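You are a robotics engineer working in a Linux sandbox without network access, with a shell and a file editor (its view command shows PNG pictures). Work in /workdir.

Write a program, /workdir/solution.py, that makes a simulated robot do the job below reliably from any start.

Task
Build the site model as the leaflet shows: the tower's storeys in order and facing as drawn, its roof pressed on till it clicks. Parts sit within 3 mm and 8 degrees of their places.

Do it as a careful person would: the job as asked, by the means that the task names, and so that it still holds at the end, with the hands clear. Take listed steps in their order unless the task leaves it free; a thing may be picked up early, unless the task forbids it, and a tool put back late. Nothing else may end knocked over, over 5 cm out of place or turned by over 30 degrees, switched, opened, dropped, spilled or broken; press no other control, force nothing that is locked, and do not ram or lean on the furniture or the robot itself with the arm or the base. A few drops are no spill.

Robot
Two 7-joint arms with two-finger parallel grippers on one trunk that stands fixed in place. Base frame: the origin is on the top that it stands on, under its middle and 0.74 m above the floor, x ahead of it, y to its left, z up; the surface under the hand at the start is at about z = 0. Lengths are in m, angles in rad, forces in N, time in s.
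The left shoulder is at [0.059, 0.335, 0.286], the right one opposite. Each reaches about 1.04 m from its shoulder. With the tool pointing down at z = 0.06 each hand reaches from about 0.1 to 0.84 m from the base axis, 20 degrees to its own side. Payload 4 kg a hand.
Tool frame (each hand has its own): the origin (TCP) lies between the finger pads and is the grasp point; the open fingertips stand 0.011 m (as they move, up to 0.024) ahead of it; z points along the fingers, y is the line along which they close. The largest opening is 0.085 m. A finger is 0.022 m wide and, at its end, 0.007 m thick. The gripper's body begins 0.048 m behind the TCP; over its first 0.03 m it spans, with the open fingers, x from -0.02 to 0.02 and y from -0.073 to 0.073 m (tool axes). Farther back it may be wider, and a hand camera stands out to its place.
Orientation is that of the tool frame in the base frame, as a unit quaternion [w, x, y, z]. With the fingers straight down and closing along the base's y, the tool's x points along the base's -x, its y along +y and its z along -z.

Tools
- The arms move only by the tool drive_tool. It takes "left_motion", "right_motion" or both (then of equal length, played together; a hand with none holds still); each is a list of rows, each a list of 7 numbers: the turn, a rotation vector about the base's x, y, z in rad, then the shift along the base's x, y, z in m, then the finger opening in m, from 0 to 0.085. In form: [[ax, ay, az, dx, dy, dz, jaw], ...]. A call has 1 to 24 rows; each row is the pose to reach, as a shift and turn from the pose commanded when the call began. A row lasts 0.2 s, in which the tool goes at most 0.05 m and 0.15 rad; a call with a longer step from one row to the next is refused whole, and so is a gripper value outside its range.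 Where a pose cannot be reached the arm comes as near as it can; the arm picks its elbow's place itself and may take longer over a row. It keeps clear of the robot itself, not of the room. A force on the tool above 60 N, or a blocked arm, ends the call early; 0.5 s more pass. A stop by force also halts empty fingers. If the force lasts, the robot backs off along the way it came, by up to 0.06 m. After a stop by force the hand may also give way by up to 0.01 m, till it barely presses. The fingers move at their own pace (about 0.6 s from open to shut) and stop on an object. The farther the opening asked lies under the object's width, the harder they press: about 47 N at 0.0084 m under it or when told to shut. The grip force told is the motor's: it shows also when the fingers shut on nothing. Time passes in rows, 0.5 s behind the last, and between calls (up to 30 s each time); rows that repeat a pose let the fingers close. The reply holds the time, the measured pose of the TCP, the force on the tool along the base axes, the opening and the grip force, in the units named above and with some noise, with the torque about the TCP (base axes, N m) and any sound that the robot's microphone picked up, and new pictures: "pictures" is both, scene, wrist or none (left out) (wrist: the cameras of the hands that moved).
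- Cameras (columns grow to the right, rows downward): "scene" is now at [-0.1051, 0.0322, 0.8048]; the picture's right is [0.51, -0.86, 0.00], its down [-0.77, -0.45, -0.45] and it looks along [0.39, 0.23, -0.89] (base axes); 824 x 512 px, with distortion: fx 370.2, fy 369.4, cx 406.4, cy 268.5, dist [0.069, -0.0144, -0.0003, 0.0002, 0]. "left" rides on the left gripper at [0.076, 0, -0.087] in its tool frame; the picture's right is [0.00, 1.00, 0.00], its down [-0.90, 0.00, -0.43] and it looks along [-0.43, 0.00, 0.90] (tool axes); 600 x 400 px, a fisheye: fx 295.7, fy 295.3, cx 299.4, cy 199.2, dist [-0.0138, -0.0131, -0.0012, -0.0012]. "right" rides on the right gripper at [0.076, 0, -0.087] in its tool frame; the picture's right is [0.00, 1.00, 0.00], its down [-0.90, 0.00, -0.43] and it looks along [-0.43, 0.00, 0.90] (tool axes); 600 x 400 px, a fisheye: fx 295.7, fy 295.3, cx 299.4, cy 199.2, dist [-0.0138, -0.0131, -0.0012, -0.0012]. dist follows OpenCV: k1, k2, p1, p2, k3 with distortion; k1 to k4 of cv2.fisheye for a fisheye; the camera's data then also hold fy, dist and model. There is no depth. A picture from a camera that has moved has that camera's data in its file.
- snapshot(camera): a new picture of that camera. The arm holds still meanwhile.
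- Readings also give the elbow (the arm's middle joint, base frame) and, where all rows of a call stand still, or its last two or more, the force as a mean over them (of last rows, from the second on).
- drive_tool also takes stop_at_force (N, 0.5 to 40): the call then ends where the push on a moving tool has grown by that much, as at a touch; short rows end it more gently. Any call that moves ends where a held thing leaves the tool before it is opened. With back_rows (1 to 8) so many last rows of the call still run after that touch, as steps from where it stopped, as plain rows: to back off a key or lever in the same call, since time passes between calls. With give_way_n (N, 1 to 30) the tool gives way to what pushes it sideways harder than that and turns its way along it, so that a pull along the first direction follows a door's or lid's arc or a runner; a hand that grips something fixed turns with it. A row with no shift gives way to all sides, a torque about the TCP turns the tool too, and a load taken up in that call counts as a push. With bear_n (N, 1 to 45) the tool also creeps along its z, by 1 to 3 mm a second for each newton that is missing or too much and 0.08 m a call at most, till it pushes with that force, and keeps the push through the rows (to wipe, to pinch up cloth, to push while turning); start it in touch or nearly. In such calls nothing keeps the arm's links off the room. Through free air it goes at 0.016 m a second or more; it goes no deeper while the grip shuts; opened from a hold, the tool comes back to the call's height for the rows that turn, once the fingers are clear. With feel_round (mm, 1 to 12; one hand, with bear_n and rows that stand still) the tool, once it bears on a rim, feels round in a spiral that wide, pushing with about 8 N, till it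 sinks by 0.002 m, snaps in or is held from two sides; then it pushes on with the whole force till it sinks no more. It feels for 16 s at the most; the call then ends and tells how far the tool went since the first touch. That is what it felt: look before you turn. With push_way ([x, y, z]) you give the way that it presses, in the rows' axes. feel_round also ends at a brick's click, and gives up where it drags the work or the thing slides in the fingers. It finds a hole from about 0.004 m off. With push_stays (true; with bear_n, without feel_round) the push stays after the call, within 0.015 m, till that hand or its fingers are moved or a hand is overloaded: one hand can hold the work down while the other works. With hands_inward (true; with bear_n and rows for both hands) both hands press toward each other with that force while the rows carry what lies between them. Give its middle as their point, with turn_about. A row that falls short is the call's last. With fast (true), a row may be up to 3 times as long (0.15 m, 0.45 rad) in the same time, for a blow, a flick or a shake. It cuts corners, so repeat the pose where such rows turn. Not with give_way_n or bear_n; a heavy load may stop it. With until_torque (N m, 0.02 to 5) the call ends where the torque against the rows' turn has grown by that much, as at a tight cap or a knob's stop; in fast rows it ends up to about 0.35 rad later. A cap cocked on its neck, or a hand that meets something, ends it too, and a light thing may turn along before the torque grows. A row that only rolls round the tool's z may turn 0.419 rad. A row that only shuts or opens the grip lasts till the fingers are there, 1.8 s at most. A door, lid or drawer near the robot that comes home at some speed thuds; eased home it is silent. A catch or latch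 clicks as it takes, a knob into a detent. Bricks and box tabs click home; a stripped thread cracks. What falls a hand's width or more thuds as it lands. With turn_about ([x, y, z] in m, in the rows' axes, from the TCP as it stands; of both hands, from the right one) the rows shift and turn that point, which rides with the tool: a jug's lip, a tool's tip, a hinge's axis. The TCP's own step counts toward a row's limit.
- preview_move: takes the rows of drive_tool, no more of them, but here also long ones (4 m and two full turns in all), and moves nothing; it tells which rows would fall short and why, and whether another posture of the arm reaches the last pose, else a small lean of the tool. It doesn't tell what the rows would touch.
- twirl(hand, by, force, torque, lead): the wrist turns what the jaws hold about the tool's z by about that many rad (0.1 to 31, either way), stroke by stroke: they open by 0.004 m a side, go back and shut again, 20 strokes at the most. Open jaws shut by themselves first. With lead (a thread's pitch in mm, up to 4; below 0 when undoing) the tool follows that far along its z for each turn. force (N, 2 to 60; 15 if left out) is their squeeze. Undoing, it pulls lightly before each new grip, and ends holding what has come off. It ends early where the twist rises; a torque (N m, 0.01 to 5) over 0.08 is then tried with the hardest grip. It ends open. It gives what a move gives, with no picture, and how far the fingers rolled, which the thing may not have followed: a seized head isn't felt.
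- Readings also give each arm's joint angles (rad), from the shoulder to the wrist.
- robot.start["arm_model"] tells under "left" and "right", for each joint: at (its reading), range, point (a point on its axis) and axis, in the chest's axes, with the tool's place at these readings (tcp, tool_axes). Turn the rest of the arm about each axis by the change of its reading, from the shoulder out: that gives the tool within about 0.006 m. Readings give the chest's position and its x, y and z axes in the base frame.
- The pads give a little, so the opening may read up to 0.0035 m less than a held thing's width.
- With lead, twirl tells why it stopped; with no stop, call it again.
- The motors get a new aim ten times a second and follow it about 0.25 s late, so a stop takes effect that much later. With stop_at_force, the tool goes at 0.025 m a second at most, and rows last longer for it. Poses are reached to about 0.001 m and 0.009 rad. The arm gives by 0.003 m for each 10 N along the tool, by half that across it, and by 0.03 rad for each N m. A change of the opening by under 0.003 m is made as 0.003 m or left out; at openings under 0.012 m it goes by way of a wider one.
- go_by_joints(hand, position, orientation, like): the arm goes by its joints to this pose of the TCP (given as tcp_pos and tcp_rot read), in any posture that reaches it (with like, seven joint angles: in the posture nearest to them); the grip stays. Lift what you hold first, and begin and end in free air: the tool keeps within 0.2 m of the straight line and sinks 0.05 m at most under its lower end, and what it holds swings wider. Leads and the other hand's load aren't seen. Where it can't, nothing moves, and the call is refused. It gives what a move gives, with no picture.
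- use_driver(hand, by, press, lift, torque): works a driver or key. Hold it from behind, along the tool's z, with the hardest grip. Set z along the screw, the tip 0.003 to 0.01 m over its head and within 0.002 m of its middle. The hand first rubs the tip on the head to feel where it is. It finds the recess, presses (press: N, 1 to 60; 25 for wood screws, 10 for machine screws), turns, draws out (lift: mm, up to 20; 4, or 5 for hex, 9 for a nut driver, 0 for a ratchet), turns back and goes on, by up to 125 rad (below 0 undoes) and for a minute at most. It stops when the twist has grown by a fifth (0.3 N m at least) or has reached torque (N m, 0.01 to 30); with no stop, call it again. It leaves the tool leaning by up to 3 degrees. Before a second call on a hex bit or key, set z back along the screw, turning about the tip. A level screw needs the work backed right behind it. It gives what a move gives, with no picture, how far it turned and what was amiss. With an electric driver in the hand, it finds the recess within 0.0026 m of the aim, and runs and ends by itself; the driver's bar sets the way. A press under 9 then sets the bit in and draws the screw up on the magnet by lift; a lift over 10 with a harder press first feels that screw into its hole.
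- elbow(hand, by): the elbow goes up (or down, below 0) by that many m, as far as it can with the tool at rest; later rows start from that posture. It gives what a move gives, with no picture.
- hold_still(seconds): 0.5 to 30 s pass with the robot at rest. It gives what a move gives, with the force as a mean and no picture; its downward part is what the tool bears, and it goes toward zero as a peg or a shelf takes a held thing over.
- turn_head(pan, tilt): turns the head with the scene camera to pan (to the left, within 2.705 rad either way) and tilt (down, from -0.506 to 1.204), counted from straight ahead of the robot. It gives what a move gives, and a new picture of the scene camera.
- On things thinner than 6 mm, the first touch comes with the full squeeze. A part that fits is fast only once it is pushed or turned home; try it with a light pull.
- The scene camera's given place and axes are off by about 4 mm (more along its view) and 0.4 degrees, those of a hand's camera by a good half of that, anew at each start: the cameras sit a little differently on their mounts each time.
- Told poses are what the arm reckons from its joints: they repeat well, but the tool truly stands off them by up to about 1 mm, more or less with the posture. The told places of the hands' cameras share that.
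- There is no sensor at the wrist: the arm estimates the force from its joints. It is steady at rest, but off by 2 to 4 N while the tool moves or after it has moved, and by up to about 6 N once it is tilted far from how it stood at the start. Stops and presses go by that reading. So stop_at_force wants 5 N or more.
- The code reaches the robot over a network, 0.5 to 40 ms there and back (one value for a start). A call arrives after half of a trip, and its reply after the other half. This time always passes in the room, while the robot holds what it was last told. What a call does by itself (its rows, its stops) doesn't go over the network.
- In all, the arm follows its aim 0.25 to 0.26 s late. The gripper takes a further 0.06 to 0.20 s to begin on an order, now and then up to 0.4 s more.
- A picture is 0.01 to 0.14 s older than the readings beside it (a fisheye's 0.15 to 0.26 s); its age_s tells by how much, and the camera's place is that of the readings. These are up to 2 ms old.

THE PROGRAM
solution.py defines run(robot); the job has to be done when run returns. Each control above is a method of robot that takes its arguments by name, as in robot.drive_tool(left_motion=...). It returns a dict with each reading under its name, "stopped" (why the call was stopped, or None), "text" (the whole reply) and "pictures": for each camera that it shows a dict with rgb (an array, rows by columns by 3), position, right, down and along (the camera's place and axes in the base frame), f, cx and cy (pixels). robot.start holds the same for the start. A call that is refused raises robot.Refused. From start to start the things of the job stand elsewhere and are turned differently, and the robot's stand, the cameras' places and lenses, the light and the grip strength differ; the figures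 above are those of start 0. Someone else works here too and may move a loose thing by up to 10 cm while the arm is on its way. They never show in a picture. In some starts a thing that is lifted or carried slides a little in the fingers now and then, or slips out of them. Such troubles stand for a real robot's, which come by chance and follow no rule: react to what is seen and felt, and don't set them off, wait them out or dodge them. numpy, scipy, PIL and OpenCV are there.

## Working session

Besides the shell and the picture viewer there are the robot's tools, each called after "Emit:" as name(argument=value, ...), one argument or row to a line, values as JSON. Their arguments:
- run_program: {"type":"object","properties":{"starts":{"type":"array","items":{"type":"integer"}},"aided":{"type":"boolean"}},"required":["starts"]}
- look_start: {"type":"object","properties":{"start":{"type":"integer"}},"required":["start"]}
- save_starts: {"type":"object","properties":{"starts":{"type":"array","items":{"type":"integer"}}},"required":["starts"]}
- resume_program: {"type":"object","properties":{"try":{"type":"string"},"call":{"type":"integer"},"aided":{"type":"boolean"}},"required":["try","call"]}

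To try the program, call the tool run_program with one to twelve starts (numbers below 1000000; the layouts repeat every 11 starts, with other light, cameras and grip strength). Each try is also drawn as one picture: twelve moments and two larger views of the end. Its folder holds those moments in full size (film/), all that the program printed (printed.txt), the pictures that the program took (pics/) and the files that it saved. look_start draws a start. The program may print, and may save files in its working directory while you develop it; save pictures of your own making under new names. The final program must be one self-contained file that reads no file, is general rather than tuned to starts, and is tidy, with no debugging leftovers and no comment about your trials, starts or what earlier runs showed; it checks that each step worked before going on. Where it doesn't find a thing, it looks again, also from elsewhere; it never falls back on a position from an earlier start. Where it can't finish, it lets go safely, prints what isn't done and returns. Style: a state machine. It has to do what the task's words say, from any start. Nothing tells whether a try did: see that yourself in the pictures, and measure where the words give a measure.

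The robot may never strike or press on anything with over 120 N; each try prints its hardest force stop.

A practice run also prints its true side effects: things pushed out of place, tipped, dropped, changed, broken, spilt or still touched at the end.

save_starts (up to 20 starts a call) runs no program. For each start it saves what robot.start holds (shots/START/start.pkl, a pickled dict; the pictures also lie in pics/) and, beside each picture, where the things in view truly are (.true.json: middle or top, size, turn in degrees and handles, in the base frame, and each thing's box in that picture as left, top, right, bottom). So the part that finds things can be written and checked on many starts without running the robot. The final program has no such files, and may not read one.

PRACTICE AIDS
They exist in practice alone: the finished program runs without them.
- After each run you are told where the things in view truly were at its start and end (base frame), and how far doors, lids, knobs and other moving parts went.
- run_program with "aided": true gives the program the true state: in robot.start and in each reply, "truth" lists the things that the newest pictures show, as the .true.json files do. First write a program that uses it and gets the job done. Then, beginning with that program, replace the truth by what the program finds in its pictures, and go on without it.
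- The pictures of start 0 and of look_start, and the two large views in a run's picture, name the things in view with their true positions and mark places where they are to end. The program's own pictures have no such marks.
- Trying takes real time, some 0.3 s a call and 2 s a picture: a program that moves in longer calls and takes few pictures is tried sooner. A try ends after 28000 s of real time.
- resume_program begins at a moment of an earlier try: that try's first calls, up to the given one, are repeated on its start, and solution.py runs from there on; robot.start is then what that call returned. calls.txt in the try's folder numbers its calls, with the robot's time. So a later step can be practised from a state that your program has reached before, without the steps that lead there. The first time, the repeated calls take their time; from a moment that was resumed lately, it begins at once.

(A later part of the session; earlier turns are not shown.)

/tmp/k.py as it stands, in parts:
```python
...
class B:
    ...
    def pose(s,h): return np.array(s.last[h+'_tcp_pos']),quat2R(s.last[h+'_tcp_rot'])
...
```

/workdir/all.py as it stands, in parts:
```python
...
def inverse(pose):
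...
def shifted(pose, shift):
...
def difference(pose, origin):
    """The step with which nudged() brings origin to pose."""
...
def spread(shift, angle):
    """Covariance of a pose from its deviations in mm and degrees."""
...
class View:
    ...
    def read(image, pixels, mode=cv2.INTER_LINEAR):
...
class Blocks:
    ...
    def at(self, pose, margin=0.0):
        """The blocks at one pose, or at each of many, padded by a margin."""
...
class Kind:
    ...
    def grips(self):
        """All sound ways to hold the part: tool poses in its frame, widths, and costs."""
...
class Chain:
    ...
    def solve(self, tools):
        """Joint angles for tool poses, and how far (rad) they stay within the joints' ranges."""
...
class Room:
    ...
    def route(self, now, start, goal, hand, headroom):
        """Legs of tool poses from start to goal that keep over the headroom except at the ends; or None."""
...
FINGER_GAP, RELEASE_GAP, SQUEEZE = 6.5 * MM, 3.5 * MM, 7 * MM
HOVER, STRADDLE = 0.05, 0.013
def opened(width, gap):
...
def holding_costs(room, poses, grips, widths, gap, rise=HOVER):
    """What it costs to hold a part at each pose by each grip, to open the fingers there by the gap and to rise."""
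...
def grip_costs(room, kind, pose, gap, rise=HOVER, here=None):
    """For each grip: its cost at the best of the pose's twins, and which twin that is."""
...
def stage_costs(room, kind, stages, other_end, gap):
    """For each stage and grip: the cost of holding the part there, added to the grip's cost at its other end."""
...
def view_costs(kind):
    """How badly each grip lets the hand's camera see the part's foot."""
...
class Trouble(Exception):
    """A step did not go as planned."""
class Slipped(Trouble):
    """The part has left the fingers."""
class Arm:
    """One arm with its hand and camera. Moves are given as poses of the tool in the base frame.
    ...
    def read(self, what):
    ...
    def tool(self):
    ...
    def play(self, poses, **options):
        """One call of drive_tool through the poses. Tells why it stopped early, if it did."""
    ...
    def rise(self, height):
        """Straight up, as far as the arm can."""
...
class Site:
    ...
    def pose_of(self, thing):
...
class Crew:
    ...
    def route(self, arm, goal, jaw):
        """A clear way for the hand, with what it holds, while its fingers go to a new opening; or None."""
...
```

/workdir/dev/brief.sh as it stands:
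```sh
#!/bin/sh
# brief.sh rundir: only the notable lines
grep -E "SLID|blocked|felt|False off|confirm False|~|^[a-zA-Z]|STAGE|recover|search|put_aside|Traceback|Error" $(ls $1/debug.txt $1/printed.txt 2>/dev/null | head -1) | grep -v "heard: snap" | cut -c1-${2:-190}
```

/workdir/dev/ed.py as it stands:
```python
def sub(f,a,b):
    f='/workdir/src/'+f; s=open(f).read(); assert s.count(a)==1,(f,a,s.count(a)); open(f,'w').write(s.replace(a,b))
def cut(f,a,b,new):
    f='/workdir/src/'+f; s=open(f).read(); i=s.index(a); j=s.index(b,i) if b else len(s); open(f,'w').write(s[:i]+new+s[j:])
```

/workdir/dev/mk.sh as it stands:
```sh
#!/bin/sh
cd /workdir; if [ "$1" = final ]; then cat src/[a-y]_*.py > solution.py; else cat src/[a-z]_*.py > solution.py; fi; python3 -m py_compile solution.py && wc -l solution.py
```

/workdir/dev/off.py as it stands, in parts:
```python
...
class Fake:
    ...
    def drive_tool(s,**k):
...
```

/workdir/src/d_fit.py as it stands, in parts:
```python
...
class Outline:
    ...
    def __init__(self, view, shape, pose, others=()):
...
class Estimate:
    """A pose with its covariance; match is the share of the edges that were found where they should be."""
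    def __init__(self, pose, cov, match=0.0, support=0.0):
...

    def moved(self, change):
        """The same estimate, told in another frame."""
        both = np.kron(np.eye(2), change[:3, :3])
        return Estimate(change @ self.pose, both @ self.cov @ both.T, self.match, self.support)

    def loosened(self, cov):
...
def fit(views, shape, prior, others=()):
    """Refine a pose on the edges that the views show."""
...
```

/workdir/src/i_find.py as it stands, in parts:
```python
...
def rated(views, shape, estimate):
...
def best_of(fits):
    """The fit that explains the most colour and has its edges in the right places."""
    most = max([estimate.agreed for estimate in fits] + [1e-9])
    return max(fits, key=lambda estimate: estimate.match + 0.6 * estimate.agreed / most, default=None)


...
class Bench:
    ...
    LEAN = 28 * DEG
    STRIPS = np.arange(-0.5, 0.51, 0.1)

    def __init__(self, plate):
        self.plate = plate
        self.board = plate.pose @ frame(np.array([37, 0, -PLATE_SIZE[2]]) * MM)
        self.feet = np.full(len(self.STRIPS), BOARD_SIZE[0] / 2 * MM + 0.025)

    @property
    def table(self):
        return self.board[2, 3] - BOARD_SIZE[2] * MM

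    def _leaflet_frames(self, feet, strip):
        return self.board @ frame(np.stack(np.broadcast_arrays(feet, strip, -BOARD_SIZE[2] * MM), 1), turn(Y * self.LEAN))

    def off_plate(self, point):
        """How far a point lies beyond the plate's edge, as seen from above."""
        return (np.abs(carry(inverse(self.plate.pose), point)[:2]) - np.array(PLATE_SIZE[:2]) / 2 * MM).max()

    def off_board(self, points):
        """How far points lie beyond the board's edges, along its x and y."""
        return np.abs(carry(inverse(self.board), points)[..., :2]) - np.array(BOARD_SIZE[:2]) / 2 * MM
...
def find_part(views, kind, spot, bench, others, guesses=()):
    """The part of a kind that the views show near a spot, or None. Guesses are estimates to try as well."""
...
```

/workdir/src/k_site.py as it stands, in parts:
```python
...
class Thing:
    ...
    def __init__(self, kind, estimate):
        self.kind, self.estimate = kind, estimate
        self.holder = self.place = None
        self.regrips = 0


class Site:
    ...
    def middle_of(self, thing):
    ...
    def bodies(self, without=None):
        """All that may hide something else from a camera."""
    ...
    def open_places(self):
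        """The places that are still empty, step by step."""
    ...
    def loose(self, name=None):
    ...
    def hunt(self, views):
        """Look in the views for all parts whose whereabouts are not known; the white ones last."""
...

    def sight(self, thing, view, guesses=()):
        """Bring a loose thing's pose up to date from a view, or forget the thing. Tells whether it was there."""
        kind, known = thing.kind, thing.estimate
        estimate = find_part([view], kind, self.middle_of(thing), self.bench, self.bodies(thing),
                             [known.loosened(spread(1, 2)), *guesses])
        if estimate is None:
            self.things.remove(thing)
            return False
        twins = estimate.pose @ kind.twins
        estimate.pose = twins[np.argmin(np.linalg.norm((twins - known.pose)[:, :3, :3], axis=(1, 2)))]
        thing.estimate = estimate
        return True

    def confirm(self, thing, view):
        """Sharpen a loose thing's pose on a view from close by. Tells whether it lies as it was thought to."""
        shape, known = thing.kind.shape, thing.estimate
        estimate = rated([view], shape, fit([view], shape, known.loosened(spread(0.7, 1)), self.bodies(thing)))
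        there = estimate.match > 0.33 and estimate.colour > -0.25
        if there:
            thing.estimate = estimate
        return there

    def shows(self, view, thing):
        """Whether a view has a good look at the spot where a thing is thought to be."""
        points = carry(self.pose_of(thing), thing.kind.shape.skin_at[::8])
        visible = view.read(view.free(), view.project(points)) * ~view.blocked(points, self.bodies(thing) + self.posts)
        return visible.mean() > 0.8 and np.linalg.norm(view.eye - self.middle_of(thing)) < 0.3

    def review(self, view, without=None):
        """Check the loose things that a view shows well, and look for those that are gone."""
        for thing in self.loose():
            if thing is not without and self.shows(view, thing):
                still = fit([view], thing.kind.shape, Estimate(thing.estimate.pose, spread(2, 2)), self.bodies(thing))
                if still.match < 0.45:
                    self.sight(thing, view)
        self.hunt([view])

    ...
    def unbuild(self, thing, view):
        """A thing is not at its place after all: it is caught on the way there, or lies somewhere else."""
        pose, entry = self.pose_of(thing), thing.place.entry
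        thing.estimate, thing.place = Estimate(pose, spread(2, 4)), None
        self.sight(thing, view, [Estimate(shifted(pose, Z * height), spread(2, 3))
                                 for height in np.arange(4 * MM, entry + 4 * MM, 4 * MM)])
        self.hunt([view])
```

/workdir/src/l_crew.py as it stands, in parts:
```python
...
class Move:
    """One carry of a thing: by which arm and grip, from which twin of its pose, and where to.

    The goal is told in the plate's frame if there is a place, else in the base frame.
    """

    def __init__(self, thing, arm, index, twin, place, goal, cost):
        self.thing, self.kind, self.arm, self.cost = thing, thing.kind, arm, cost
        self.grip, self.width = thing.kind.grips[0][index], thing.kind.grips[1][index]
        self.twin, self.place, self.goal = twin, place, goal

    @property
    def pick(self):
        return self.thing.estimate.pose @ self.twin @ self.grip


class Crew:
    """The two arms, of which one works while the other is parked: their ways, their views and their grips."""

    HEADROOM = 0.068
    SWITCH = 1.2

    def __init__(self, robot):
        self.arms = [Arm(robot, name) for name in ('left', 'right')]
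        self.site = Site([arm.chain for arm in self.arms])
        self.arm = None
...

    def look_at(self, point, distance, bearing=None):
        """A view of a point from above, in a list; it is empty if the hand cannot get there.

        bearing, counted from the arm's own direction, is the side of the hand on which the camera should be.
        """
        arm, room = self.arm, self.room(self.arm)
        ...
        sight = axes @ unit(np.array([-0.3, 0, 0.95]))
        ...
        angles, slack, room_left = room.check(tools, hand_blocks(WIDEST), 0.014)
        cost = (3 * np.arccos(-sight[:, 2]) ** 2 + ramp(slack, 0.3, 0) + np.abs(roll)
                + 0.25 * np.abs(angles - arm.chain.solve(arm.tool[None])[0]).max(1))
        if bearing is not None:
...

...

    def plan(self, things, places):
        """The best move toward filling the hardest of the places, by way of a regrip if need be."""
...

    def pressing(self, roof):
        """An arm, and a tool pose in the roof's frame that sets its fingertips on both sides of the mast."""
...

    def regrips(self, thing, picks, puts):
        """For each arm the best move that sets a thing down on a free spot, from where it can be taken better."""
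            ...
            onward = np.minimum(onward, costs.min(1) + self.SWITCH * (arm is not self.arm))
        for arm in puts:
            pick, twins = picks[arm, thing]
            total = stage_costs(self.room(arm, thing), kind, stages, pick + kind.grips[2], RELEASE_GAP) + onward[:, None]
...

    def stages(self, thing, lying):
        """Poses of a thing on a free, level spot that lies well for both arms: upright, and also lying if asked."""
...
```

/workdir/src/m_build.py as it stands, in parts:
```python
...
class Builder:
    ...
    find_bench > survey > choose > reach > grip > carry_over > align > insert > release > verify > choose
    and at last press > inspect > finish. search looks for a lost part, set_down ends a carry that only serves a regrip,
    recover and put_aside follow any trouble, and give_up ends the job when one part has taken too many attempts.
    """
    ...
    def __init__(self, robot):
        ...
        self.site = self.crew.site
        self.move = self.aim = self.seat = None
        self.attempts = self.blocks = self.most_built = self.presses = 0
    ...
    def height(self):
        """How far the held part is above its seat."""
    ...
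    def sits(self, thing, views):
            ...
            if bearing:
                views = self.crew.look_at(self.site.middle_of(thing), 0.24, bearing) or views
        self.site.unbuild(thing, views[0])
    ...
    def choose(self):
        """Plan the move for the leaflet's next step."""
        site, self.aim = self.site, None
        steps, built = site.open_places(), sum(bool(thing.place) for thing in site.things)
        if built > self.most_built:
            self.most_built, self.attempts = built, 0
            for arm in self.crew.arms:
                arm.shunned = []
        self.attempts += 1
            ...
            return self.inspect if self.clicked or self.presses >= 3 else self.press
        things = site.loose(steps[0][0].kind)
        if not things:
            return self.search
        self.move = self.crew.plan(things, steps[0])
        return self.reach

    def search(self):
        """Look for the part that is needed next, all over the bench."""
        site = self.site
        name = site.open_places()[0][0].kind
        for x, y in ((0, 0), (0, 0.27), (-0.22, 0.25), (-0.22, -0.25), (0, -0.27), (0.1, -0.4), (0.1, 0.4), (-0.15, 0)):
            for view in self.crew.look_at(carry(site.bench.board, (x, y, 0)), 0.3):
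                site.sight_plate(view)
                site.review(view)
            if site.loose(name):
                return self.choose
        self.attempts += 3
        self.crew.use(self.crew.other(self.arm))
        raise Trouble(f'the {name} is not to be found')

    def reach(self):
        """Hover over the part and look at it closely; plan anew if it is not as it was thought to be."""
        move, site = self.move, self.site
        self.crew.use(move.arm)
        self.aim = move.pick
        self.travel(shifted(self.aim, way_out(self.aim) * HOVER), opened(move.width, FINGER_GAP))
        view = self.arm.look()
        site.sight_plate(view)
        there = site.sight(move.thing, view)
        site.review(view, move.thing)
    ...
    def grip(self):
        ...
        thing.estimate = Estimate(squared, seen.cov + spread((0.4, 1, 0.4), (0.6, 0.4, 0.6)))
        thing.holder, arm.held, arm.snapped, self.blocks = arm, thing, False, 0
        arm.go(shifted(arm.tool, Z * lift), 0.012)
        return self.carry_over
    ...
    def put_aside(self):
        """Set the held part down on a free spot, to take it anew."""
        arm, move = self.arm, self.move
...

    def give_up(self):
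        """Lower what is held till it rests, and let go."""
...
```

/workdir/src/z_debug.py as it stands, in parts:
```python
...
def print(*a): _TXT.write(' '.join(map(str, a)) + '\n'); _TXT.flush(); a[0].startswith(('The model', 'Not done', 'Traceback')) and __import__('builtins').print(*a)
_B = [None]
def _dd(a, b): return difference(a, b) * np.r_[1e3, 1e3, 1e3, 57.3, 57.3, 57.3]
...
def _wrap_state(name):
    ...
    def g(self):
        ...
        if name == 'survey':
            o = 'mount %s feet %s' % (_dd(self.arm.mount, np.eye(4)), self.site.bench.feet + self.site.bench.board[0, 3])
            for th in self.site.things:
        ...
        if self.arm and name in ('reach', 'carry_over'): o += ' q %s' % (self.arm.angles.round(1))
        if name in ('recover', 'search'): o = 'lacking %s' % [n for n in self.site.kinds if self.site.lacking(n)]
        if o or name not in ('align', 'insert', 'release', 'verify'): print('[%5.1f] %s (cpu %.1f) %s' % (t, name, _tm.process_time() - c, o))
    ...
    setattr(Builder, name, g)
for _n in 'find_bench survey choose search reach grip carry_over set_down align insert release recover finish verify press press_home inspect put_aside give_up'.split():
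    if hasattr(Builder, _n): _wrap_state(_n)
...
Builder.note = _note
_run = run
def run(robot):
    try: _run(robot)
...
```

```bash
cd /workdir && python3 - <<'E'
exec(open('/workdir/dev/ed.py').read())
sub('i_find.py','''    """The fit that explains the most colour and has its edges in the right places."""
    most = max([estimate.agreed for estimate in fits] + [1e-9])
    return max(fits, key=lambda estimate: estimate.match + 0.6 * estimate.agreed / most, default=None)
''','''    """The fit that explains the most colour and has its edges in the right places; in doubt, an upright one."""
    most = max([estimate.agreed for estimate in fits] + [1e-9])
    return max(fits, key=lambda each: each.match + 0.6 * each.agreed / most + 0.15 * each.upright, default=None)
''')
sub('d_fit.py','''    def moved(self, change):
''','''    @property
    def upright(self):
        return self.pose[2, 2] > 0.85

    def moved(self, change):
''')
sub('k_site.py','''        self.regrips = 0
''','''        self.regrips, self.examined = 0, False
''')
sub('k_site.py','''    def sight(self, thing, view, guesses=()):
        """Bring a loose thing's pose up to date from a view, or forget the thing. Tells whether it was there."""
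        kind, known = thing.kind, thing.estimate
        estimate = find_part([view], kind''','''    def sight(self, thing, views, guesses=()):
        """Bring a loose thing's pose up to date from views, or forget the thing. Tells whether it was there."""
        kind, known = thing.kind, thing.estimate
        estimate = find_part(views, kind''')
sub('k_site.py','self.sight(thing, view)\n','self.sight(thing, [view])\n')
sub('k_site.py','''        self.sight(thing, view, [Estimate(shifted(pose, Z * height), spread(2, 3))
                                 for height''','''        self.sight(thing, [view], [Estimate(shifted(pose, Z * height), spread(2, 3))
                                   for height''')
cut('k_site.py','''        shape, known = thing.kind.shape, thing.estimate
        estimate = rated(''','''    def shows(''','''        estimate = fit([view], thing.kind.shape, thing.estimate.loosened(spread(0.7, 1)), self.bodies(thing))
        if estimate.match > 0.36:
            thing.estimate = estimate
        return thing.estimate is estimate

''')
sub('m_build.py','site.sight(move.thing, view)','site.sight(move.thing, [view])')
sub('m_build.py','opened(move.width, FINGER_GAP))','opened(move.width, move.gap))')
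sub('m_build.py','self.crew.look_at(self.site.middle_of(thing), 0.24, bearing) or views','self.crew.look_at(self.site.middle_of(thing), 0.24, bearing, 0.4) or views')
cut('m_build.py','''        things = site.loose(steps[0][0].kind)
''','''    def search(self):''','''        things = site.loose(steps[0][0].kind)
        if not things:
            return self.search
        move = crew.plan(things, steps[0], FINGER_GAP)
        if not (move and move.thing.estimate.upright) and not all(thing.examined for thing in things):
            return self.examine
        move = move or crew.plan(things, steps[0], RELEASE_GAP) or crew.clearing(things, steps[0])
        if not move:
            for thing in things:
                thing.examined = False
            raise Trouble(f'there is no way to take the {steps[0][0].kind}')
        self.move = move
        return self.reach

    def examine(self):
        """The parts that are needed next seem toppled or out of grasp: look at each from two sides."""
        crew, site = self.crew, self.site
        for thing in site.loose(site.open_places()[0][0].kind):
            middle, thing.examined = site.middle_of(thing), True
            views = crew.look_at(middle, 0.2, -0.8, 0.45) + crew.look_at(middle, 0.2, 0.8, 0.45)
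            if views and not site.sight(thing, views):
                site.hunt(views)
        return self.choose

''')
sub('m_build.py','        site, self.aim = self.site, None\n','        crew, site, self.aim = self.crew, self.site, None\n')
sub('m_build.py','            for arm in self.crew.arms:\n                arm.shunned','            for arm in crew.arms:\n                arm.shunned')
sub('m_build.py','''search looks for a lost part, set_down ends a carry that only serves a regrip,
    recover and put_aside follow any trouble, and give_up ends the job when one part has taken too many attempts.''',
'''search looks for a lost part, examine at one that lies oddly; set_down ends a
    carry to a free spot; recover and put_aside follow any trouble; give_up ends the job after too many attempts.''')
sub('l_crew.py','''    def __init__(self, thing, arm, index, twin, place, goal, cost):
        self.thing, self.kind, self.arm, self.cost = thing, thing.kind, arm, cost
''','''    def __init__(self, thing, arm, index, twin, gap, place, goal, cost):
        self.thing, self.kind, self.arm, self.gap, self.cost = thing, thing.kind, arm, gap, cost
''')
sub('l_crew.py','''by which arm and grip, from which twin of its pose, and where to.''','''by which arm and grip, from which twin of its pose, with what gap beside it, and where to.''')
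sub('l_crew.py','''    def look_at(self, point, distance, bearing=None):
        """A view of a point from above, in a list; it is empty if the hand cannot get there.
''','''    def look_at(self, point, distance, bearing=None, slant=0.0):
        """A view of a point from above, or at about that slant, in a list; it is empty if the hand cannot get there.
''')
sub('l_crew.py','3 * np.arccos(-sight[:, 2]) ** 2 +','3 * (np.arccos(-sight[:, 2]) - slant) ** 2 +')
cut('l_crew.py','    def plan(self, things, places):','    def pressing(self','''    def picks(self, arm, thing, gap):
        """For each grip what it costs this arm to take the thing by it, and from which twin of its pose."""
        here = arm.chain.solve(arm.tool[None])[0]
        cost, twins = grip_costs(self.room(arm, thing), thing.kind, thing.estimate.pose, gap, here=here)
        return cost + thing.kind.grips[2] + self.SWITCH * (arm is not self.arm), twins

    def plan(self, things, places, gap):
        """The best move toward filling the hardest of the places, by way of a regrip if need be; or None."""
        kind, plate = things[0].kind, self.site.bench.plate.pose
        puts, moves = {place: {} for place in places}, {place: [] for place in places}
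        for arm in (self.arm, self.other(self.arm)):
            room, picks = self.room(arm, *things), [self.picks(arm, thing, gap) for thing in things]
            for place in places:
                cost, goals = grip_costs(room, kind, plate @ place.pose, RELEASE_GAP, max(HOVER, place.entry + 0.02))
                put = cost + view_costs(kind)
                puts[place][arm] = put + kind.grips[2]
                for thing, (pick, twins) in zip(things, picks):
                    k = np.argmin(pick + put)
                    moves[place].append(Move(thing, arm, k, twins[k], gap, place, place.pose @ goals[k], pick[k] + put[k]))
            best = max((cheapest(moves[place]) for place in places), key=lambda move: move.cost)
            if best.cost < 3.5:
                break
        if best.cost > 6 and np.isfinite(list(puts[best.place].values())).any():
            best = cheapest([best] + [move for thing in things for move in self.regrips(thing, gap, puts[best.place])])
        return best if np.isfinite(best.cost) else None

    def clearing(self, things, places):
        """A move that takes a loose part away from beside the things or their places; or None."""
        site = self.site
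        needed = [site.middle_of(thing) for thing in things] + [(site.bench.plate.pose @ at.pose)[:3, 3] for at in places]
        away = {other: np.linalg.norm(site.middle_of(other) - needed, axis=1).min()
                for other in site.loose() if other not in things}
        for other in sorted(away, key=away.get):
            if away[other] < 0.12:
                move = cheapest(self.regrips(other, RELEASE_GAP, {}))
                if np.isfinite(move.cost):
                    return move
        return None

''')
sub('l_crew.py','def regrips(self, thing, picks, puts):','def regrips(self, thing, gap, puts):')
cut('l_crew.py','''        for arm in puts:
            pick, twins = picks''','    def stages(self','''        for arm in self.arms:
            pick, twins = self.picks(arm, thing, gap)
            total = stage_costs(self.room(arm, thing), kind, stages, pick, RELEASE_GAP) + onward[:, None]
            stage, k = np.unravel_index(np.argmin(total), total.shape)
            yield Move(thing, arm, k, twins[k], gap, None, stages[stage], total[stage, k] + 1.5 + thing.regrips)

''')
sub('l_crew.py','''class Crew:
''','''def cheapest(moves):
    return min(moves, key=lambda move: move.cost)


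class Crew:
''')
sub('z_debug.py',"'find_bench survey choose search","'find_bench survey choose examine search")
sub('z_debug.py',"        if name in ('recover', 'search'):","        if name == 'examine': o = ' '.join('%s %s up %.2f m%.2f' % (th.kind.colour, (self.site.middle_of(th) * 1e3).round(), th.estimate.pose[2, 2], th.estimate.match) for th in self.site.loose(self.site.open_places()[0][0].kind))\n        if name in ('recover', 'search'):")
sub('z_debug.py',"'mount %s feet %s' % (_dd(self.arm.mount, np.eye(4)), self.site.bench.feet + self.site.bench.board[0, 3])","'mount %s' % _dd(self.arm.mount, np.eye(4))")
E
sed -i 's/STAGE|recover/STAGE|examine|recover/' dev/brief.sh; sh dev/mk.sh; cat dev/off.py | head -90; cat dev/offall.sh; grep -n "carry_over" -B12 runs/019_start21/debug.txt | grep -B14 "no clear" | tail -12 | cut -c1-200
```

```text
2117 solution.py
# offline planner harness: perception replaced by the truth, robot by kinematics
exec(open('/workdir/dev/dv.py').read())
class Fake:
    class Refused(Exception): pass
    def __init__(s,start):
        s.start=start; s.r={k:v for k,v in start.items() if k!='pictures'}; s.r['stopped']=None; s.r['text']=''; s.calls=0; s.B=None
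    def drive_tool(s,**k):
        s.calls+=1; s.r=dict(s.r)
        for a in s.B.crew.arms:
            rows=k.get(a.name+'_motion')
            if not rows: continue
            rows=np.array(rows); assert 1<=len(rows)<=24,len(rows)
            here=frame(s.r[a.name+'_tcp_pos'],qR(s.r[a.name+'_tcp_rot'])); last=here
            for r in rows:
                p=nudged(here,np.r_[r[3:6],r[:3]]); d=difference(p,last); last=p
                assert np.linalg.norm(d[:3])<=0.05 and np.linalg.norm(d[3:])<=0.15,d
            s.r[a.name+'_tcp_pos']=list(last[:3,3]); s.r[a.name+'_tcp_rot']=list(np.roll(Rotation.from_matrix(last[:3,:3]).as_quat(),1))
            s.r[a.name+'_joint angles']=list(a.chain.solve(last[None])[0][0])
            w=rows[-1,6]; m=s.B.move
            hold=m is not None and m.arm is a and w<m.width-3e-3
            s.r[a.name+'_opening']=m.width if hold else w; s.r[a.name+'_grip_force']=27 if hold else 0
            s.r['time']+=0.2*len(rows)+0.5
        return s.r
    def go_by_joints(s,**k): return s.r
def _hunt(self,views):
    if self.things: return
    for t in self.T:
        if t['name'] in NAME:
            e=Estimate(tpose(t),spread(1,1),1,100); e.colour=1
            self.things.append(Thing(self.kinds[NAME[t['name']]],e))
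Site.hunt=_hunt; Site.review=lambda *a: None; Site.sight=lambda *a: True; Site.in_place=lambda *a: True
Site.sight_plate=lambda self,*a: self.bench.plate
Site.sight_held=lambda self,t,v: t.estimate.moved(t.holder.tool)
class V0:
    def remount(s,m): pass
Arm.look=lambda self: V0()
def calibrate(v,f): return np.eye(4),f[0].pose
Bench.measure=lambda *a: None
class OB(Builder):
    def find_bench(self):
        p=[t for t in self.site.T if t['name']=='site plate'][0]
        self.site.bench=Bench(Estimate(levelled(tpose(p),PLATE_TOP),spread(.5,.1)))
        self.site.bench.feet[:]=self.foot-self.site.bench.board[0,3]
        return self.survey
    def insert(self):
        self.arm.go(self.seat); self.clicked=True; return self.release
    def set_down(self):
        self.arm.go(self.target(self.move.thing.estimate.pose)); self.move.thing.regrips+=1; return self.release
    def choose(self):
        r=Builder.choose(self); m=self.move
        if r==self.reach and self.verbose:
            print('%s:%s %.1f w%d t%d%s |'%(m.kind.colour[:3],m.arm.name[0].upper(),m.cost,m.width*1e3,np.arccos(-m.grip[2,2])/DEG*-np.sign(m.grip[2,0]),'' if m.place else ' STAGE'),end=' ')
        return r
def make(s):
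    st=pickle.load(open(f'/workdir/shots/{s}/start.pkl','rb'))
    R=Fake(st); B=OB(R); R.B=B; B.site.kinds=KINDS
    T={}
    for s2 in range(s%11,32,11):
        for t in layout(s2):
            if s2==s or not any(u['name']==t['name'] and np.linalg.norm(np.subtract(u['centre'],t['centre']))<0.02 for u in T.values()): T[(t['name'],tuple(t['centre']))]=t
    T2=[]
    for t in T.values():
        if not any(u['name']==t['name'] and np.linalg.norm(np.subtract(u['centre'],t['centre']))<0.02 for u in T2): T2.append(t)
    B.site.T=T2
    lf=[t for t in T2 if 'leaflet' in t['name']]
    B.foot=lf[0]['centre'][0]-0.0965 if lf else 0.49
    return B
KINDS=make_kinds()
def go(s,verbose=True):
    B=make(s); B.verbose=verbose; t0=time.time(); B.run()
    print('  calls',B.robot.calls,'time %.0f'%B.robot.r['time'],'cpu %.0f'%(time.time()-t0))
    return B
if __name__=='__main__':
    for s in map(int,sys.argv[1:]):
        print('layout',s); B=go(s)
cd /workdir; export OMP_NUM_THREADS=1 OPENBLAS_NUM_THREADS=1
(python3 dev/off.py 0 1 2 3 4 5 > /tmp/a.txt 2>&1 &  python3 dev/off.py 6 7 8 9 10 > /tmp/b.txt 2>&1; wait); cat /tmp/a.txt /tmp/b.txt | cut -c1-600
138:[426.8] carry_over (cpu 0.9)  q [ 1.   1.  -0.9  0.8  0.7  1.6  1.6]
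139-    #82 aligning: [ 0.02  0.57 91.22 -0.07  0.05 -0.37]  inhand [-0.28 -0.5  -0.31 -0.04  0.03  0.03] m0.90
140-    #83 aligning: [-0.4   0.26 77.95 -0.04  0.02 -0.34]  inhand [-0.52 -0.53 -0.34 -0.05 -0.01  0.01] m0.90
141-    #83 probe: [-0.3   0.06 61.45  0.07  0.02  0.23] F [1.3, -2.2, 2.9] False
142-    #83 down: [-0.5   0.06  0.45 -0.04  0.14  0.23] F [-0.1, -0.1, 3.2] True
143-    #84 seated: [-0.5   0.06  0.45 -0.04  0.14  0.23] F [-0.1, -0.1, 3.2] seen [-0.33 -0.14  0.16  0.38  0.28  0.19] m0.77/0.95
144-    #85 in place teal: True off [-0.19 -0.19  1.01  0.27 -0.18  0.25] m0.91 s133
145-[446.2] choose (cpu 0.2) >>> white left cost 2.8 w42 tilt 0 direct at [  89. -188.   12.] up 1.00
146-[446.2] reach (cpu 1.1) m0.93 c1.03 q [ 1.   1.  -1.1  1.6  1.   1.1  1.9]
147-    #87 confirm True [-0.69  0.42  0.19  0.61  0.59  0.13] m0.90 c1.08
148-[452.0] grip (cpu 0.1) opening 41.9 force 40
149:carry_over: the left arm has no clear way
```

```bash
cd /workdir && python3 - <<'E'
exec(open('/workdir/dev/ed.py').read())
cut('m_build.py','''        """Set the held part down on a free spot, to take it anew."""''','''    def give_up(self):''','''        """Set the held part down on a free spot, or else back where it was, to take it anew."""
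        arm, move = self.arm, self.move
        if move.place and self.seat is not None and np.linalg.norm((arm.tool - self.seat)[:2, 3]) < 0.01:
            arm.rise(move.place.entry + 0.018 - self.height())
        stages, grip = self.crew.stages(move.thing, lying=True), inverse(move.thing.estimate.pose)
        costs = holding_costs(self.crew.room(arm), stages, grip[None], np.array([move.width]), RELEASE_GAP)[:, 0]
        best = np.argsort(costs + 5 * (stages[:, 2, 2] < 0.99))[:3]
        for goal in (*stages[best[np.isfinite(costs[best])]], self.origin):
            if self.crew.route(arm, shifted(goal @ grip, Z * 0.018), arm.jaw):
                move.place, move.goal, self.blocks = None, goal, 0
                return self.carry_over
        return self.give_up

''')
sub('m_build.py','self.move = self.aim = self.seat = None','self.move = self.aim = self.seat = self.origin = None')
sub('m_build.py','''        thing.holder, arm.held, arm.snapped, self.blocks = arm, thing, False, 0
''','''        thing.holder, arm.held, arm.snapped = arm, thing, False
        self.origin, self.blocks = self.site.pose_of(thing), 0
''')
s=open('/workdir/src/z_debug.py').read()
s=s.replace("_run = run\n","""_SLIPS = 0.0
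_rnd = np.random.default_rng(); _dropped = {}
_follow = Arm.follow
def _follow2(self, legs, step=0.04):
    b = _B[0]
    if self.held and b._state == 'carry_over' and _rnd.random() < _SLIPS and _dropped.get(len(b.site.open_places()), 0) < 1:
        _dropped[len(b.site.open_places())] = 1
        rows = self.rows(legs, step); rows = rows[:max(3, int(len(rows) * _rnd.uniform(0.05, 1)))]
        while len(rows) > 22: self.play(rows[:18]); rows = rows[18:]
        rows = self.rows([rows[:1]], step)[:-1] + rows; w = self.jaw
        r = [[*map(float, np.roll(difference(p, self.base), 3)), float(w if k < len(rows[:24]) - 3 else min(.085, w + 0.016))] for k, p in enumerate(rows[:24])]
        self.reading = self.robot.drive_tool(**{f'{self.name}_motion': r}); self.base = self.tool; self.samples = 1
        print('FORCED SLIP of %s at %s' % (self.held.kind.colour, (b.site.middle_of(self.held) * 1e3).round()))
        self.play([self.base] * 3); raise Slipped('forced')
    return _follow(self, legs, step)
Arm.follow = _follow2
_run = run
""")
open('/workdir/src/z_debug.py','w').write(s)
E
sh dev/mk.sh
```

```text
2135 solution.py
```

Emit:
run_program(
  starts=[9,20,32,33,34,35],
  aided=true,
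)

```text
start 9: the program ran to its end; ended at 484 s after 292 calls; force stops 0; side effects: none; picture: runs/020_start9/film.png
truly, at the start (base frame, m): orange storey block middle [0.388, -0.082, 0.019], turned -73.0 degrees; white storey block middle [0.118, -0.213, 0.011], turned -83.0 degrees; teal storey block middle [0.227, -0.119, 0.019], turned -90.0 degrees; white storey block middle [0.466, -0.207, 0.016], turned -69.0 degrees; blue storey block middle [0.302, -0.039, 0.019], turned 173.0 degrees; market hall middle [0.359, -0.512, 0.027], turned 155.0 degrees; planetarium dome middle [0.285, -0.601, 0.029], turned -47.0 degrees; foot bridge middle [0.447, -0.405, 0.017], turned 98.0 degrees; model tree middle [0.117, -0.394, 0.024], turned -21.0 degrees; model tree middle [0.15, -0.323, 0.024], turned 111.0 degrees; model tree middle [0.269, -0.52, 0.032], turned 107.0 degrees; tower roof middle [0.401, 0.006, 0.025], turned 100.0 degrees; site model leaflet middle [0.615, -0.547, 0.133], turned -89.0 degrees; control board leaflet middle [0.622, -0.075, 0.133], turned -90.0 degrees; site plate middle [0.286, -0.3, 0.077], turned -90.0 degrees; model kit board middle [0.323, -0.3, 0.009], turned -90.0 degrees
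truly, at the end (base frame, m): orange storey block middle [0.307, -0.243, 0.04], turned -90.0 degrees; white storey block middle [0.307, -0.254, 0.106], turned -90.0 degrees; teal storey block middle [0.307, -0.232, 0.084], turned 90.0 degrees; white storey block middle [0.307, -0.254, 0.062], turned -89.0 degrees; blue storey block middle [0.307, -0.232, 0.128], turned 90.0 degrees; market hall middle [0.332, -0.366, 0.048], turned -89.0 degrees; planetarium dome middle [0.243, -0.385, 0.05], turned -90.0 degrees; foot bridge middle [0.241, -0.304, 0.048], turned 91.0 degrees; model tree middle [0.229, -0.2, 0.053], turned 117.0 degrees; model tree middle [0.281, -0.341, 0.053], turned -120.0 degrees; model tree middle [0.228, -0.242, 0.053], turned 152.0 degrees; tower roof middle [0.307, -0.243, 0.157], turned 90.0 degrees
The model is built.

start 20: the program ran to its end; ended at 459 s after 276 calls; force stops 0; side effects: none; picture: runs/020_start20/film.png
truly, at the start (base frame, m): orange storey block middle [0.388, -0.082, 0.019], turned -73.0 degrees; white storey block middle [0.118, -0.213, 0.011], turned -83.0 degrees; teal storey block middle [0.227, -0.119, 0.019], turned -90.0 degrees; white storey block middle [0.466, -0.207, 0.016], turned -69.0 degrees; blue storey block middle [0.302, -0.039, 0.019], turned 173.0 degrees; market hall middle [0.359, -0.512, 0.027], turned 155.0 degrees; planetarium dome middle [0.285, -0.601, 0.029], turned -47.0 degrees; foot bridge middle [0.447, -0.405, 0.017], turned 98.0 degrees; model tree middle [0.117, -0.394, 0.024], turned -21.0 degrees; model tree middle [0.15, -0.323, 0.024], turned 111.0 degrees; model tree middle [0.269, -0.52, 0.032], turned 107.0 degrees; tower roof middle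 [0.401, 0.006, 0.025], turned 100.0 degrees; site model leaflet middle [0.615, -0.547, 0.133], turned -89.0 degrees; control board leaflet middle [0.622, -0.075, 0.133], turned -90.0 degrees; collect tray middle [0.508, -0.92, 0.03], turned -90.0 degrees; model kit board middle [0.323, -0.3, 0.009], turned -90.0 degrees
truly, at the end (base frame, m): orange storey block middle [0.308, -0.244, 0.04], turned 90.0 degrees; white storey block middle [0.308, -0.255, 0.106], turned -90.0 degrees; teal storey block middle [0.309, -0.233, 0.084], turned 90.0 degrees; white storey block middle [0.309, -0.255, 0.062], turned -90.0 degrees; blue storey block middle [0.308, -0.233, 0.128], turned 90.0 degrees; market hall middle [0.332, -0.367, 0.048], turned -90.0 degrees; planetarium dome middle [0.243, -0.385, 0.05], turned -90.0 degrees; foot bridge middle [0.241, -0.305, 0.048], turned 90.0 degrees; model tree middle [0.23, -0.201, 0.053], turned 119.0 degrees; model tree middle [0.281, -0.34, 0.053], turned -123.0 degrees; model tree middle [0.23, -0.243, 0.053], turned -60.0 degrees; tower roof middle [0.308, -0.243, 0.157], turned 90.0 degrees
The model is built.

start 32: the program ran to its end; ended at 250 s after 153 calls; force stops 0; side effects: sm tree3 is still touched; picture: runs/020_start32/film.png
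truly, at the start (base frame, m): orange storey block middle [0.371, -0.177, 0.019], turned -149.0 degrees; white storey block middle [0.089, -0.189, 0.011], turned 123.0 degrees; teal storey block middle [0.036, -0.115, 0.011], turned -179.0 degrees; white storey block middle [0.384, -0.28, 0.019], turned -65.0 degrees; blue storey block middle [0.222, -0.036, 0.019], turned 27.0 degrees; market hall middle [0.262, -0.548, 0.027], turned 124.0 degrees; planetarium dome middle [0.235, -0.693, 0.026], turned 17.0 degrees; foot bridge middle [0.406, -0.544, 0.015], turned -9.0 degrees; model tree middle [0.107, -0.262, 0.024], turned 100.0 degrees; model tree middle [0.196, -0.552, 0.032], turned -135.0 degrees; model tree middle [0.212, -0.624, 0.032], turned 170.0 degrees; tower roof middle [0.317, -0.028, 0.025], turned -123.0 degrees; site model leaflet middle [0.556, -0.581, 0.133], turned -90.0 degrees; control board leaflet middle [0.572, -0.125, 0.133], turned -90.0 degrees; model kit board middle [0.273, -0.35, 0.009], turned -90.0 degrees; site plate middle [0.236, -0.35, 0.077], turned -90.0 degrees
truly, at the end (base frame, m): orange storey block middle [0.371, -0.177, 0.019], turned -149.0 degrees; white storey block middle [0.089, -0.189, 0.011], turned 123.0 degrees; teal storey block middle [0.036, -0.115, 0.011], turned -179.0 degrees; white storey block middle [0.384, -0.28, 0.019], turned -65.0 degrees; blue storey block middle [0.222, -0.036, 0.019], turned 28.0 degrees; market hall middle [0.282, -0.416, 0.048], turned 90.0 degrees; planetarium dome middle [0.192, -0.434, 0.05], turned -30.0 degrees; foot bridge middle [0.191, -0.354, 0.048], turned 90.0 degrees; model tree middle [0.231, -0.39, 0.053], turned 86.0 degrees; model tree middle [0.196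, -0.552, 0.032], turned -135.0 degrees; model tree middle [0.257, -0.569, 0.429], turned 77.0 degrees; tower roof middle [0.317, -0.028, 0.025], turned -123.0 degrees; drop off tray middle [0.458, 0.27, 0.03], turned -90.0 degrees
Not done: tree, tree, orange storey, white storey, teal storey, white storey, blue storey, roof

start 33: the program ran to its end; ended at 497 s after 293 calls; force stops 1, the hardest at 60 N; side effects: none; picture: runs/020_start33/film.png
truly, at the start (base frame, m): orange storey block middle [0.454, 0.495, 0.018], turned -25.0 degrees; white storey block middle [0.038, 0.484, 0.011], turned 36.0 degrees; teal storey block middle [0.14, 0.466, 0.011], turned -33.0 degrees; white storey block middle [0.292, 0.484, 0.019], turned 8.0 degrees; blue storey block middle [0.358, 0.645, 0.017], turned -61.0 degrees; market hall middle [0.419, 0.177, 0.027], turned 14.0 degrees; planetarium dome middle [0.181, -0.014, 0.026], turned -174.0 degrees; foot bridge middle [0.414, 0.329, 0.017], turned -85.0 degrees; model tree middle [0.218, 0.095, 0.032], turned -82.0 degrees; model tree middle [0.111, 0.169, 0.024], turned 159.0 degrees; model tree middle [0.158, 0.088, 0.024], turned 121.0 degrees; tower roof middle [0.229, 0.621, 0.025], turned 172.0 degrees; site model leaflet middle [0.602, 0.044, 0.133], turned -88.0 degrees; site plate middle [0.286, 0.3, 0.077], turned -90.0 degrees; model kit board middle [0.323, 0.3, 0.009], turned -90.0 degrees; control board leaflet middle [0.622, 0.525, 0.133], turned -90.0 degrees
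truly, at the end (base frame, m): orange storey block middle [0.308, 0.357, 0.04], turned 90.0 degrees; white storey block middle [0.308, 0.346, 0.106], turned -90.0 degrees; teal storey block middle [0.308, 0.368, 0.084], turned 90.0 degrees; white storey block middle [0.308, 0.346, 0.062], turned -90.0 degrees; blue storey block middle [0.308, 0.368, 0.128], turned 91.0 degrees; market hall middle [0.332, 0.234, 0.048], turned -90.0 degrees; planetarium dome middle [0.243, 0.216, 0.05], turned 150.0 degrees; foot bridge middle [0.241, 0.296, 0.048], turned -90.0 degrees; model tree middle [0.23, 0.401, 0.053], turned 128.0 degrees; model tree middle [0.23, 0.358, 0.053], turned 24.0 degrees; model tree middle [0.282, 0.26, 0.053], turned 92.0 degrees; tower roof middle [0.308, 0.357, 0.157], turned 90.0 degrees
The model is built.

start 34: the program ran to its end; ended at 430 s after 269 calls; force stops 0; side effects: none; picture: runs/020_start34/film.png
truly, at the start (base frame, m): orange storey block middle [0.446, 0.342, 0.019], turned 109.0 degrees; white storey block middle [0.191, 0.508, 0.018], turned -79.0 degrees; teal storey block middle [0.07, 0.437, 0.011], turned -29.0 degrees; white storey block middle [0.369, 0.511, 0.019], turned 45.0 degrees; blue storey block middle [0.273, 0.623, 0.019], turned 136.0 degrees; market hall middle [0.471, 0.235, 0.023], turned -12.0 degrees; planetarium dome middle [0.42, -0.044, 0.026], turned -154.0 degrees; foot bridge middle [0.457, 0.11, 0.015], turned -37.0 degrees; model tree middle [0.236, 0.034, 0.032], turned -139.0 degrees; model tree middle [0.115, 0.259, 0.024], turned 105.0 degrees; model tree middle [0.153, 0.178, 0.024], turned 4.0 degrees; tower roof middle [0.436, 0.639, 0.023],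 turned 133.0 degrees; control board leaflet middle [0.622, 0.525, 0.133], turned -90.0 degrees; site model leaflet middle [0.622, 0.075, 0.133], turned -90.0 degrees; site plate middle [0.286, 0.3, 0.077], turned -90.0 degrees; model kit board middle [0.323, 0.3, 0.009], turned -90.0 degrees
truly, at the end (base frame, m): orange storey block middle [0.308, 0.357, 0.04], turned 90.0 degrees; white storey block middle [0.308, 0.346, 0.062], turned -90.0 degrees; teal storey block middle [0.308, 0.368, 0.084], turned 90.0 degrees; white storey block middle [0.308, 0.346, 0.106], turned -91.0 degrees; blue storey block middle [0.308, 0.368, 0.128], turned 90.0 degrees; market hall middle [0.332, 0.234, 0.048], turned 90.0 degrees; planetarium dome middle [0.243, 0.215, 0.05], turned 90.0 degrees; foot bridge middle [0.242, 0.296, 0.048], turned 90.0 degrees; model tree middle [0.23, 0.399, 0.053], turned 106.0 degrees; model tree middle [0.23, 0.357, 0.053], turned 66.0 degrees; model tree middle [0.282, 0.26, 0.053], turned 25.0 degrees; tower roof middle [0.308, 0.357, 0.157], turned 90.0 degrees
The model is built.

start 35: the program ran to its end; ended at 604 s after 325 calls; force stops 0; side effects: none; picture: runs/020_start35/film.png
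truly, at the start (base frame, m): orange storey block middle [0.329, -0.168, 0.019], turned -90.0 degrees; white storey block middle [0.23, -0.145, 0.019], turned -47.0 degrees; teal storey block middle [0.01, -0.168, 0.011], turned 127.0 degrees; white storey block middle [0.406, -0.159, 0.017], turned 71.0 degrees; blue storey block middle [0.374, -0.035, 0.019], turned -90.0 degrees; market hall middle [0.376, -0.316, 0.027], turned 3.0 degrees; planetarium dome middle [0.356, -0.636, 0.029], turned -162.0 degrees; foot bridge middle [0.387, -0.392, 0.017], turned 28.0 degrees; model tree middle [0.062, -0.494, 0.024], turned 102.0 degrees; model tree middle [0.17, -0.589, 0.032], turned 141.0 degrees; model tree middle [-0.02, -0.429, 0.024], turned 134.0 degrees; tower roof middle [0.183, -0.002, 0.021], turned -94.0 degrees; site model leaflet middle [0.559, -0.599, 0.133], turned -86.0 degrees; control board leaflet middle [0.572, -0.125, 0.133], turned -90.0 degrees; model kit board middle [0.273, -0.35, 0.009], turned -90.0 degrees; site plate middle [0.236, -0.35, 0.077], turned -90.0 degrees
truly, at the end (base frame, m): orange storey block middle [0.258, -0.293, 0.04], turned -90.0 degrees; white storey block middle [0.258, -0.304, 0.062], turned -91.0 degrees; teal storey block middle [0.258, -0.283, 0.084], turned 90.0 degrees; white storey block middle [0.258, -0.304, 0.106], turned -90.0 degrees; blue storey block middle [0.258, -0.283, 0.128], turned 90.0 degrees; market hall middle [0.282, -0.416, 0.048], turned -90.0 degrees; planetarium dome middle [0.193, -0.435, 0.05], turned -150.0 degrees; foot bridge middle [0.191, -0.354, 0.048], turned -90.0 degrees; model tree middle [0.181, -0.292, 0.053], turned -93.0 degrees; model tree middle [0.18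, -0.25, 0.053], turned -63.0 degrees; model tree middle [0.232, -0.391, 0.053], turned -121.0 degrees; tower roof middle [0.285, -0.041, 0.025], turned 6.0 degrees; drop off tray middle [0.458, 0.27, 0.03], turned -90.0 degrees
Not done: roof
```

```bash
cd /workdir && for s in 32 35 33; do echo == $s; sh dev/brief.sh runs/020_start$s 210 | uniq | tail -32; done
```

```text
== 32
carry_over: the right arm did not get through (it fell short)
[237.5] recover (cpu 0.0) lacking []
[237.5] put_aside (cpu 0.1) 
      ~ right hand out of reach, approached as far as the arm can: row 1 (row 1: joint 1 at its end (1 is at the shoulder); short by 0.028 m and 0.087 rad)
carry_over: the right arm did not get through (it fell short)
[238.3] recover (cpu 0.0) lacking []
[238.3] put_aside (cpu 0.1) 
      ~ right hand out of reach, approached as far as the arm can: row 1 (row 1: joint 1 at its end (1 is at the shoulder); short by 0.027 m and 0.017 rad)
carry_over: the right arm did not get through (it fell short)
[239.1] recover (cpu 0.0) lacking []
[239.1] put_aside (cpu 0.1) 
      ~ right hand out of reach, approached as far as the arm can: row 1 (row 1: joint 1, 6 at its end (1 is at the shoulder); short by 0.02 m and 0.035 rad)
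carry_over: the right arm did not get through (it fell short)
[240.1] recover (cpu 0.0) lacking []
[240.1] put_aside (cpu 0.1) 
      ~ right hand out of reach, approached as far as the arm can: row 1 (row 1: joint 1 at its end (1 is at the shoulder); short by 0.026 m and 0.105 rad)
carry_over: the right arm did not get through (it fell short)
[241.1] recover (cpu 0.0) lacking []
[241.1] put_aside (cpu 0.1) 
      ~ right hand out of reach, approached as far as the arm can: row 1 (row 1: joint 1, 6 at its end (1 is at the shoulder); short by 0.027 m and 0.017 rad)
carry_over: the right arm did not get through (it fell short)
[242.0] recover (cpu 0.0) lacking []
[242.0] put_aside (cpu 0.1) 
      ~ right hand out of reach, approached as far as the arm can: row 1 (row 1: joint 1 at its end (1 is at the shoulder); short by 0.024 m and 0.052 rad)
carry_over: the right arm did not get through (it fell short)
[242.9] recover (cpu 0.0) lacking []
[242.9] put_aside (cpu 0.1) 
      ~ right hand out of reach, approached as far as the arm can: row 1 (row 1: joint 1, 6 at its end (1 is at the shoulder); short by 0.026 m and 0.105 rad)
carry_over: the right arm did not get through (it fell short)
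      ~ right hand out of reach, approached as far as the arm can: row 3 (row 3: joint 1, 6 at its end (1 is at the shoulder); short by 0.01 m and 0.0 rad)
give_up: row 1 steps farther than a row can; nothing moved
Not done: tree, tree, orange storey, white storey, teal storey, white storey, blue storey, roof
== 35
[106.5] choose (cpu 0.5) >>> pink right cost 13.6 w18 tilt 0 STAGE [ 0.28 -0.06  0.01] at [ 388. -391.   17.] up 1.00
    #30 blocked: [ 0.03 -0.66  8.44  0.04 -0.1  -0.14] F [-1.5, -0.7, 0.7] seen [ 0.19 -0.57  8.1   0.09 -0.25 -0.05] m0.97/0.88
    #32 blocked: [ 0.18  0.72  7.78 -0.17  0.25  0.02] F [-1.7, 0.4, 0.0] seen [ 0.06  0.38  7.65 -0.16  0.01 -0.02] m0.98/0.90
      ~ the left tool went since the first touch: [0.0003, -0.0002, -0.0001]
    #32 felt: [ 0.38  0.72  1.28 -0.17 -0.07  0.08] F [-2.3, 2.0, 7.6] None
    #45 blocked: [0.22 0.42 8.61 0.03 0.04 0.02] F [1.0, 0.8, -0.7] seen [0.17 0.94 8.37 0.16 0.04 0.08] m0.77/0.92
    #47 blocked: [ 0.05  0.71  7.37 -0.06  0.03  0.05] F [2.3, 1.0, -2.4] seen [ 0.28  1.57  8.47  0.34 -0.05  0.14] m0.78/0.91
      ~ the right tool went since the first touch: [-0.0007, -0.0008, -0.009] / stopped in row 1 (right hand): it sank and bears again, or is held from two sides; the commanded pose is now the measured one
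    #47 felt: [-0.65 -0.19 -1.73 -0.32  0.01  0.15] F [2.7, 1.8, -1.1] None
    SLID inhand [ 0.86  0.45  5.21  0.07 -0.68 -0.09] m0.93 SLID
    #77 aligning: [ 0.24 -2.37 64.32  0.49  0.11  0.41]  inhand [ 0.86  0.45  5.21  0.07 -0.68 -0.09] m0.93 SLID
      ~ heard: thud / stopped in row 19 (left hand): the held thing left the tool; the commanded pose is now the measured one
carry_over: the part slipped out of the fingers
[500.9] recover (cpu 1.0) lacking []
[508.8] examine (cpu 1.3) red [ 230. -180.   20.] up -0.64 m0.91
[518.4] choose (cpu 0.7) >>> red left cost 45.9 w30 tilt -142 STAGE [ 0.29 -0.04  0.03] at [ 230. -180.   20.] up -0.64
    SLID inhand [ 0.69 -0.03  7.06  0.16 17.17 -0.13] m0.87 SLID
choose: there is no way to take the roof
[541.8] recover (cpu 1.2) lacking []
[550.8] examine (cpu 1.8) red [285. -41.  25.] up -0.00 m0.94
choose: there is no way to take the roof
[560.7] recover (cpu 0.9) lacking []
[567.7] examine (cpu 2.0) red [285. -42.  25.] up 0.00 m0.88
choose: there is no way to take the roof
[578.5] recover (cpu 0.9) lacking []
[585.9] examine (cpu 1.9) red [285. -42.  25.] up -0.00 m0.96
choose: there is no way to take the roof
Not done: roof
== 33
the yellow part is not where it was
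    SLID inhand [ 1.52  0.2   8.1  -0.02 -0.73  0.31] m0.83 SLID
      ~ stopped in row 5 (right hand): the held thing left the tool; the commanded pose is now the measured one
carry_over: the part slipped out of the fingers
[192.9] recover (cpu 0.4) lacking []
      ~ heard: thud / stopped in row 10 (left hand): the held thing left the tool; the commanded pose is now the measured one
carry_over: the part slipped out of the fingers
[384.1] recover (cpu 0.4) lacking []
      ~ stops so far: 1, the hardest at 60 N
The model is built.
```

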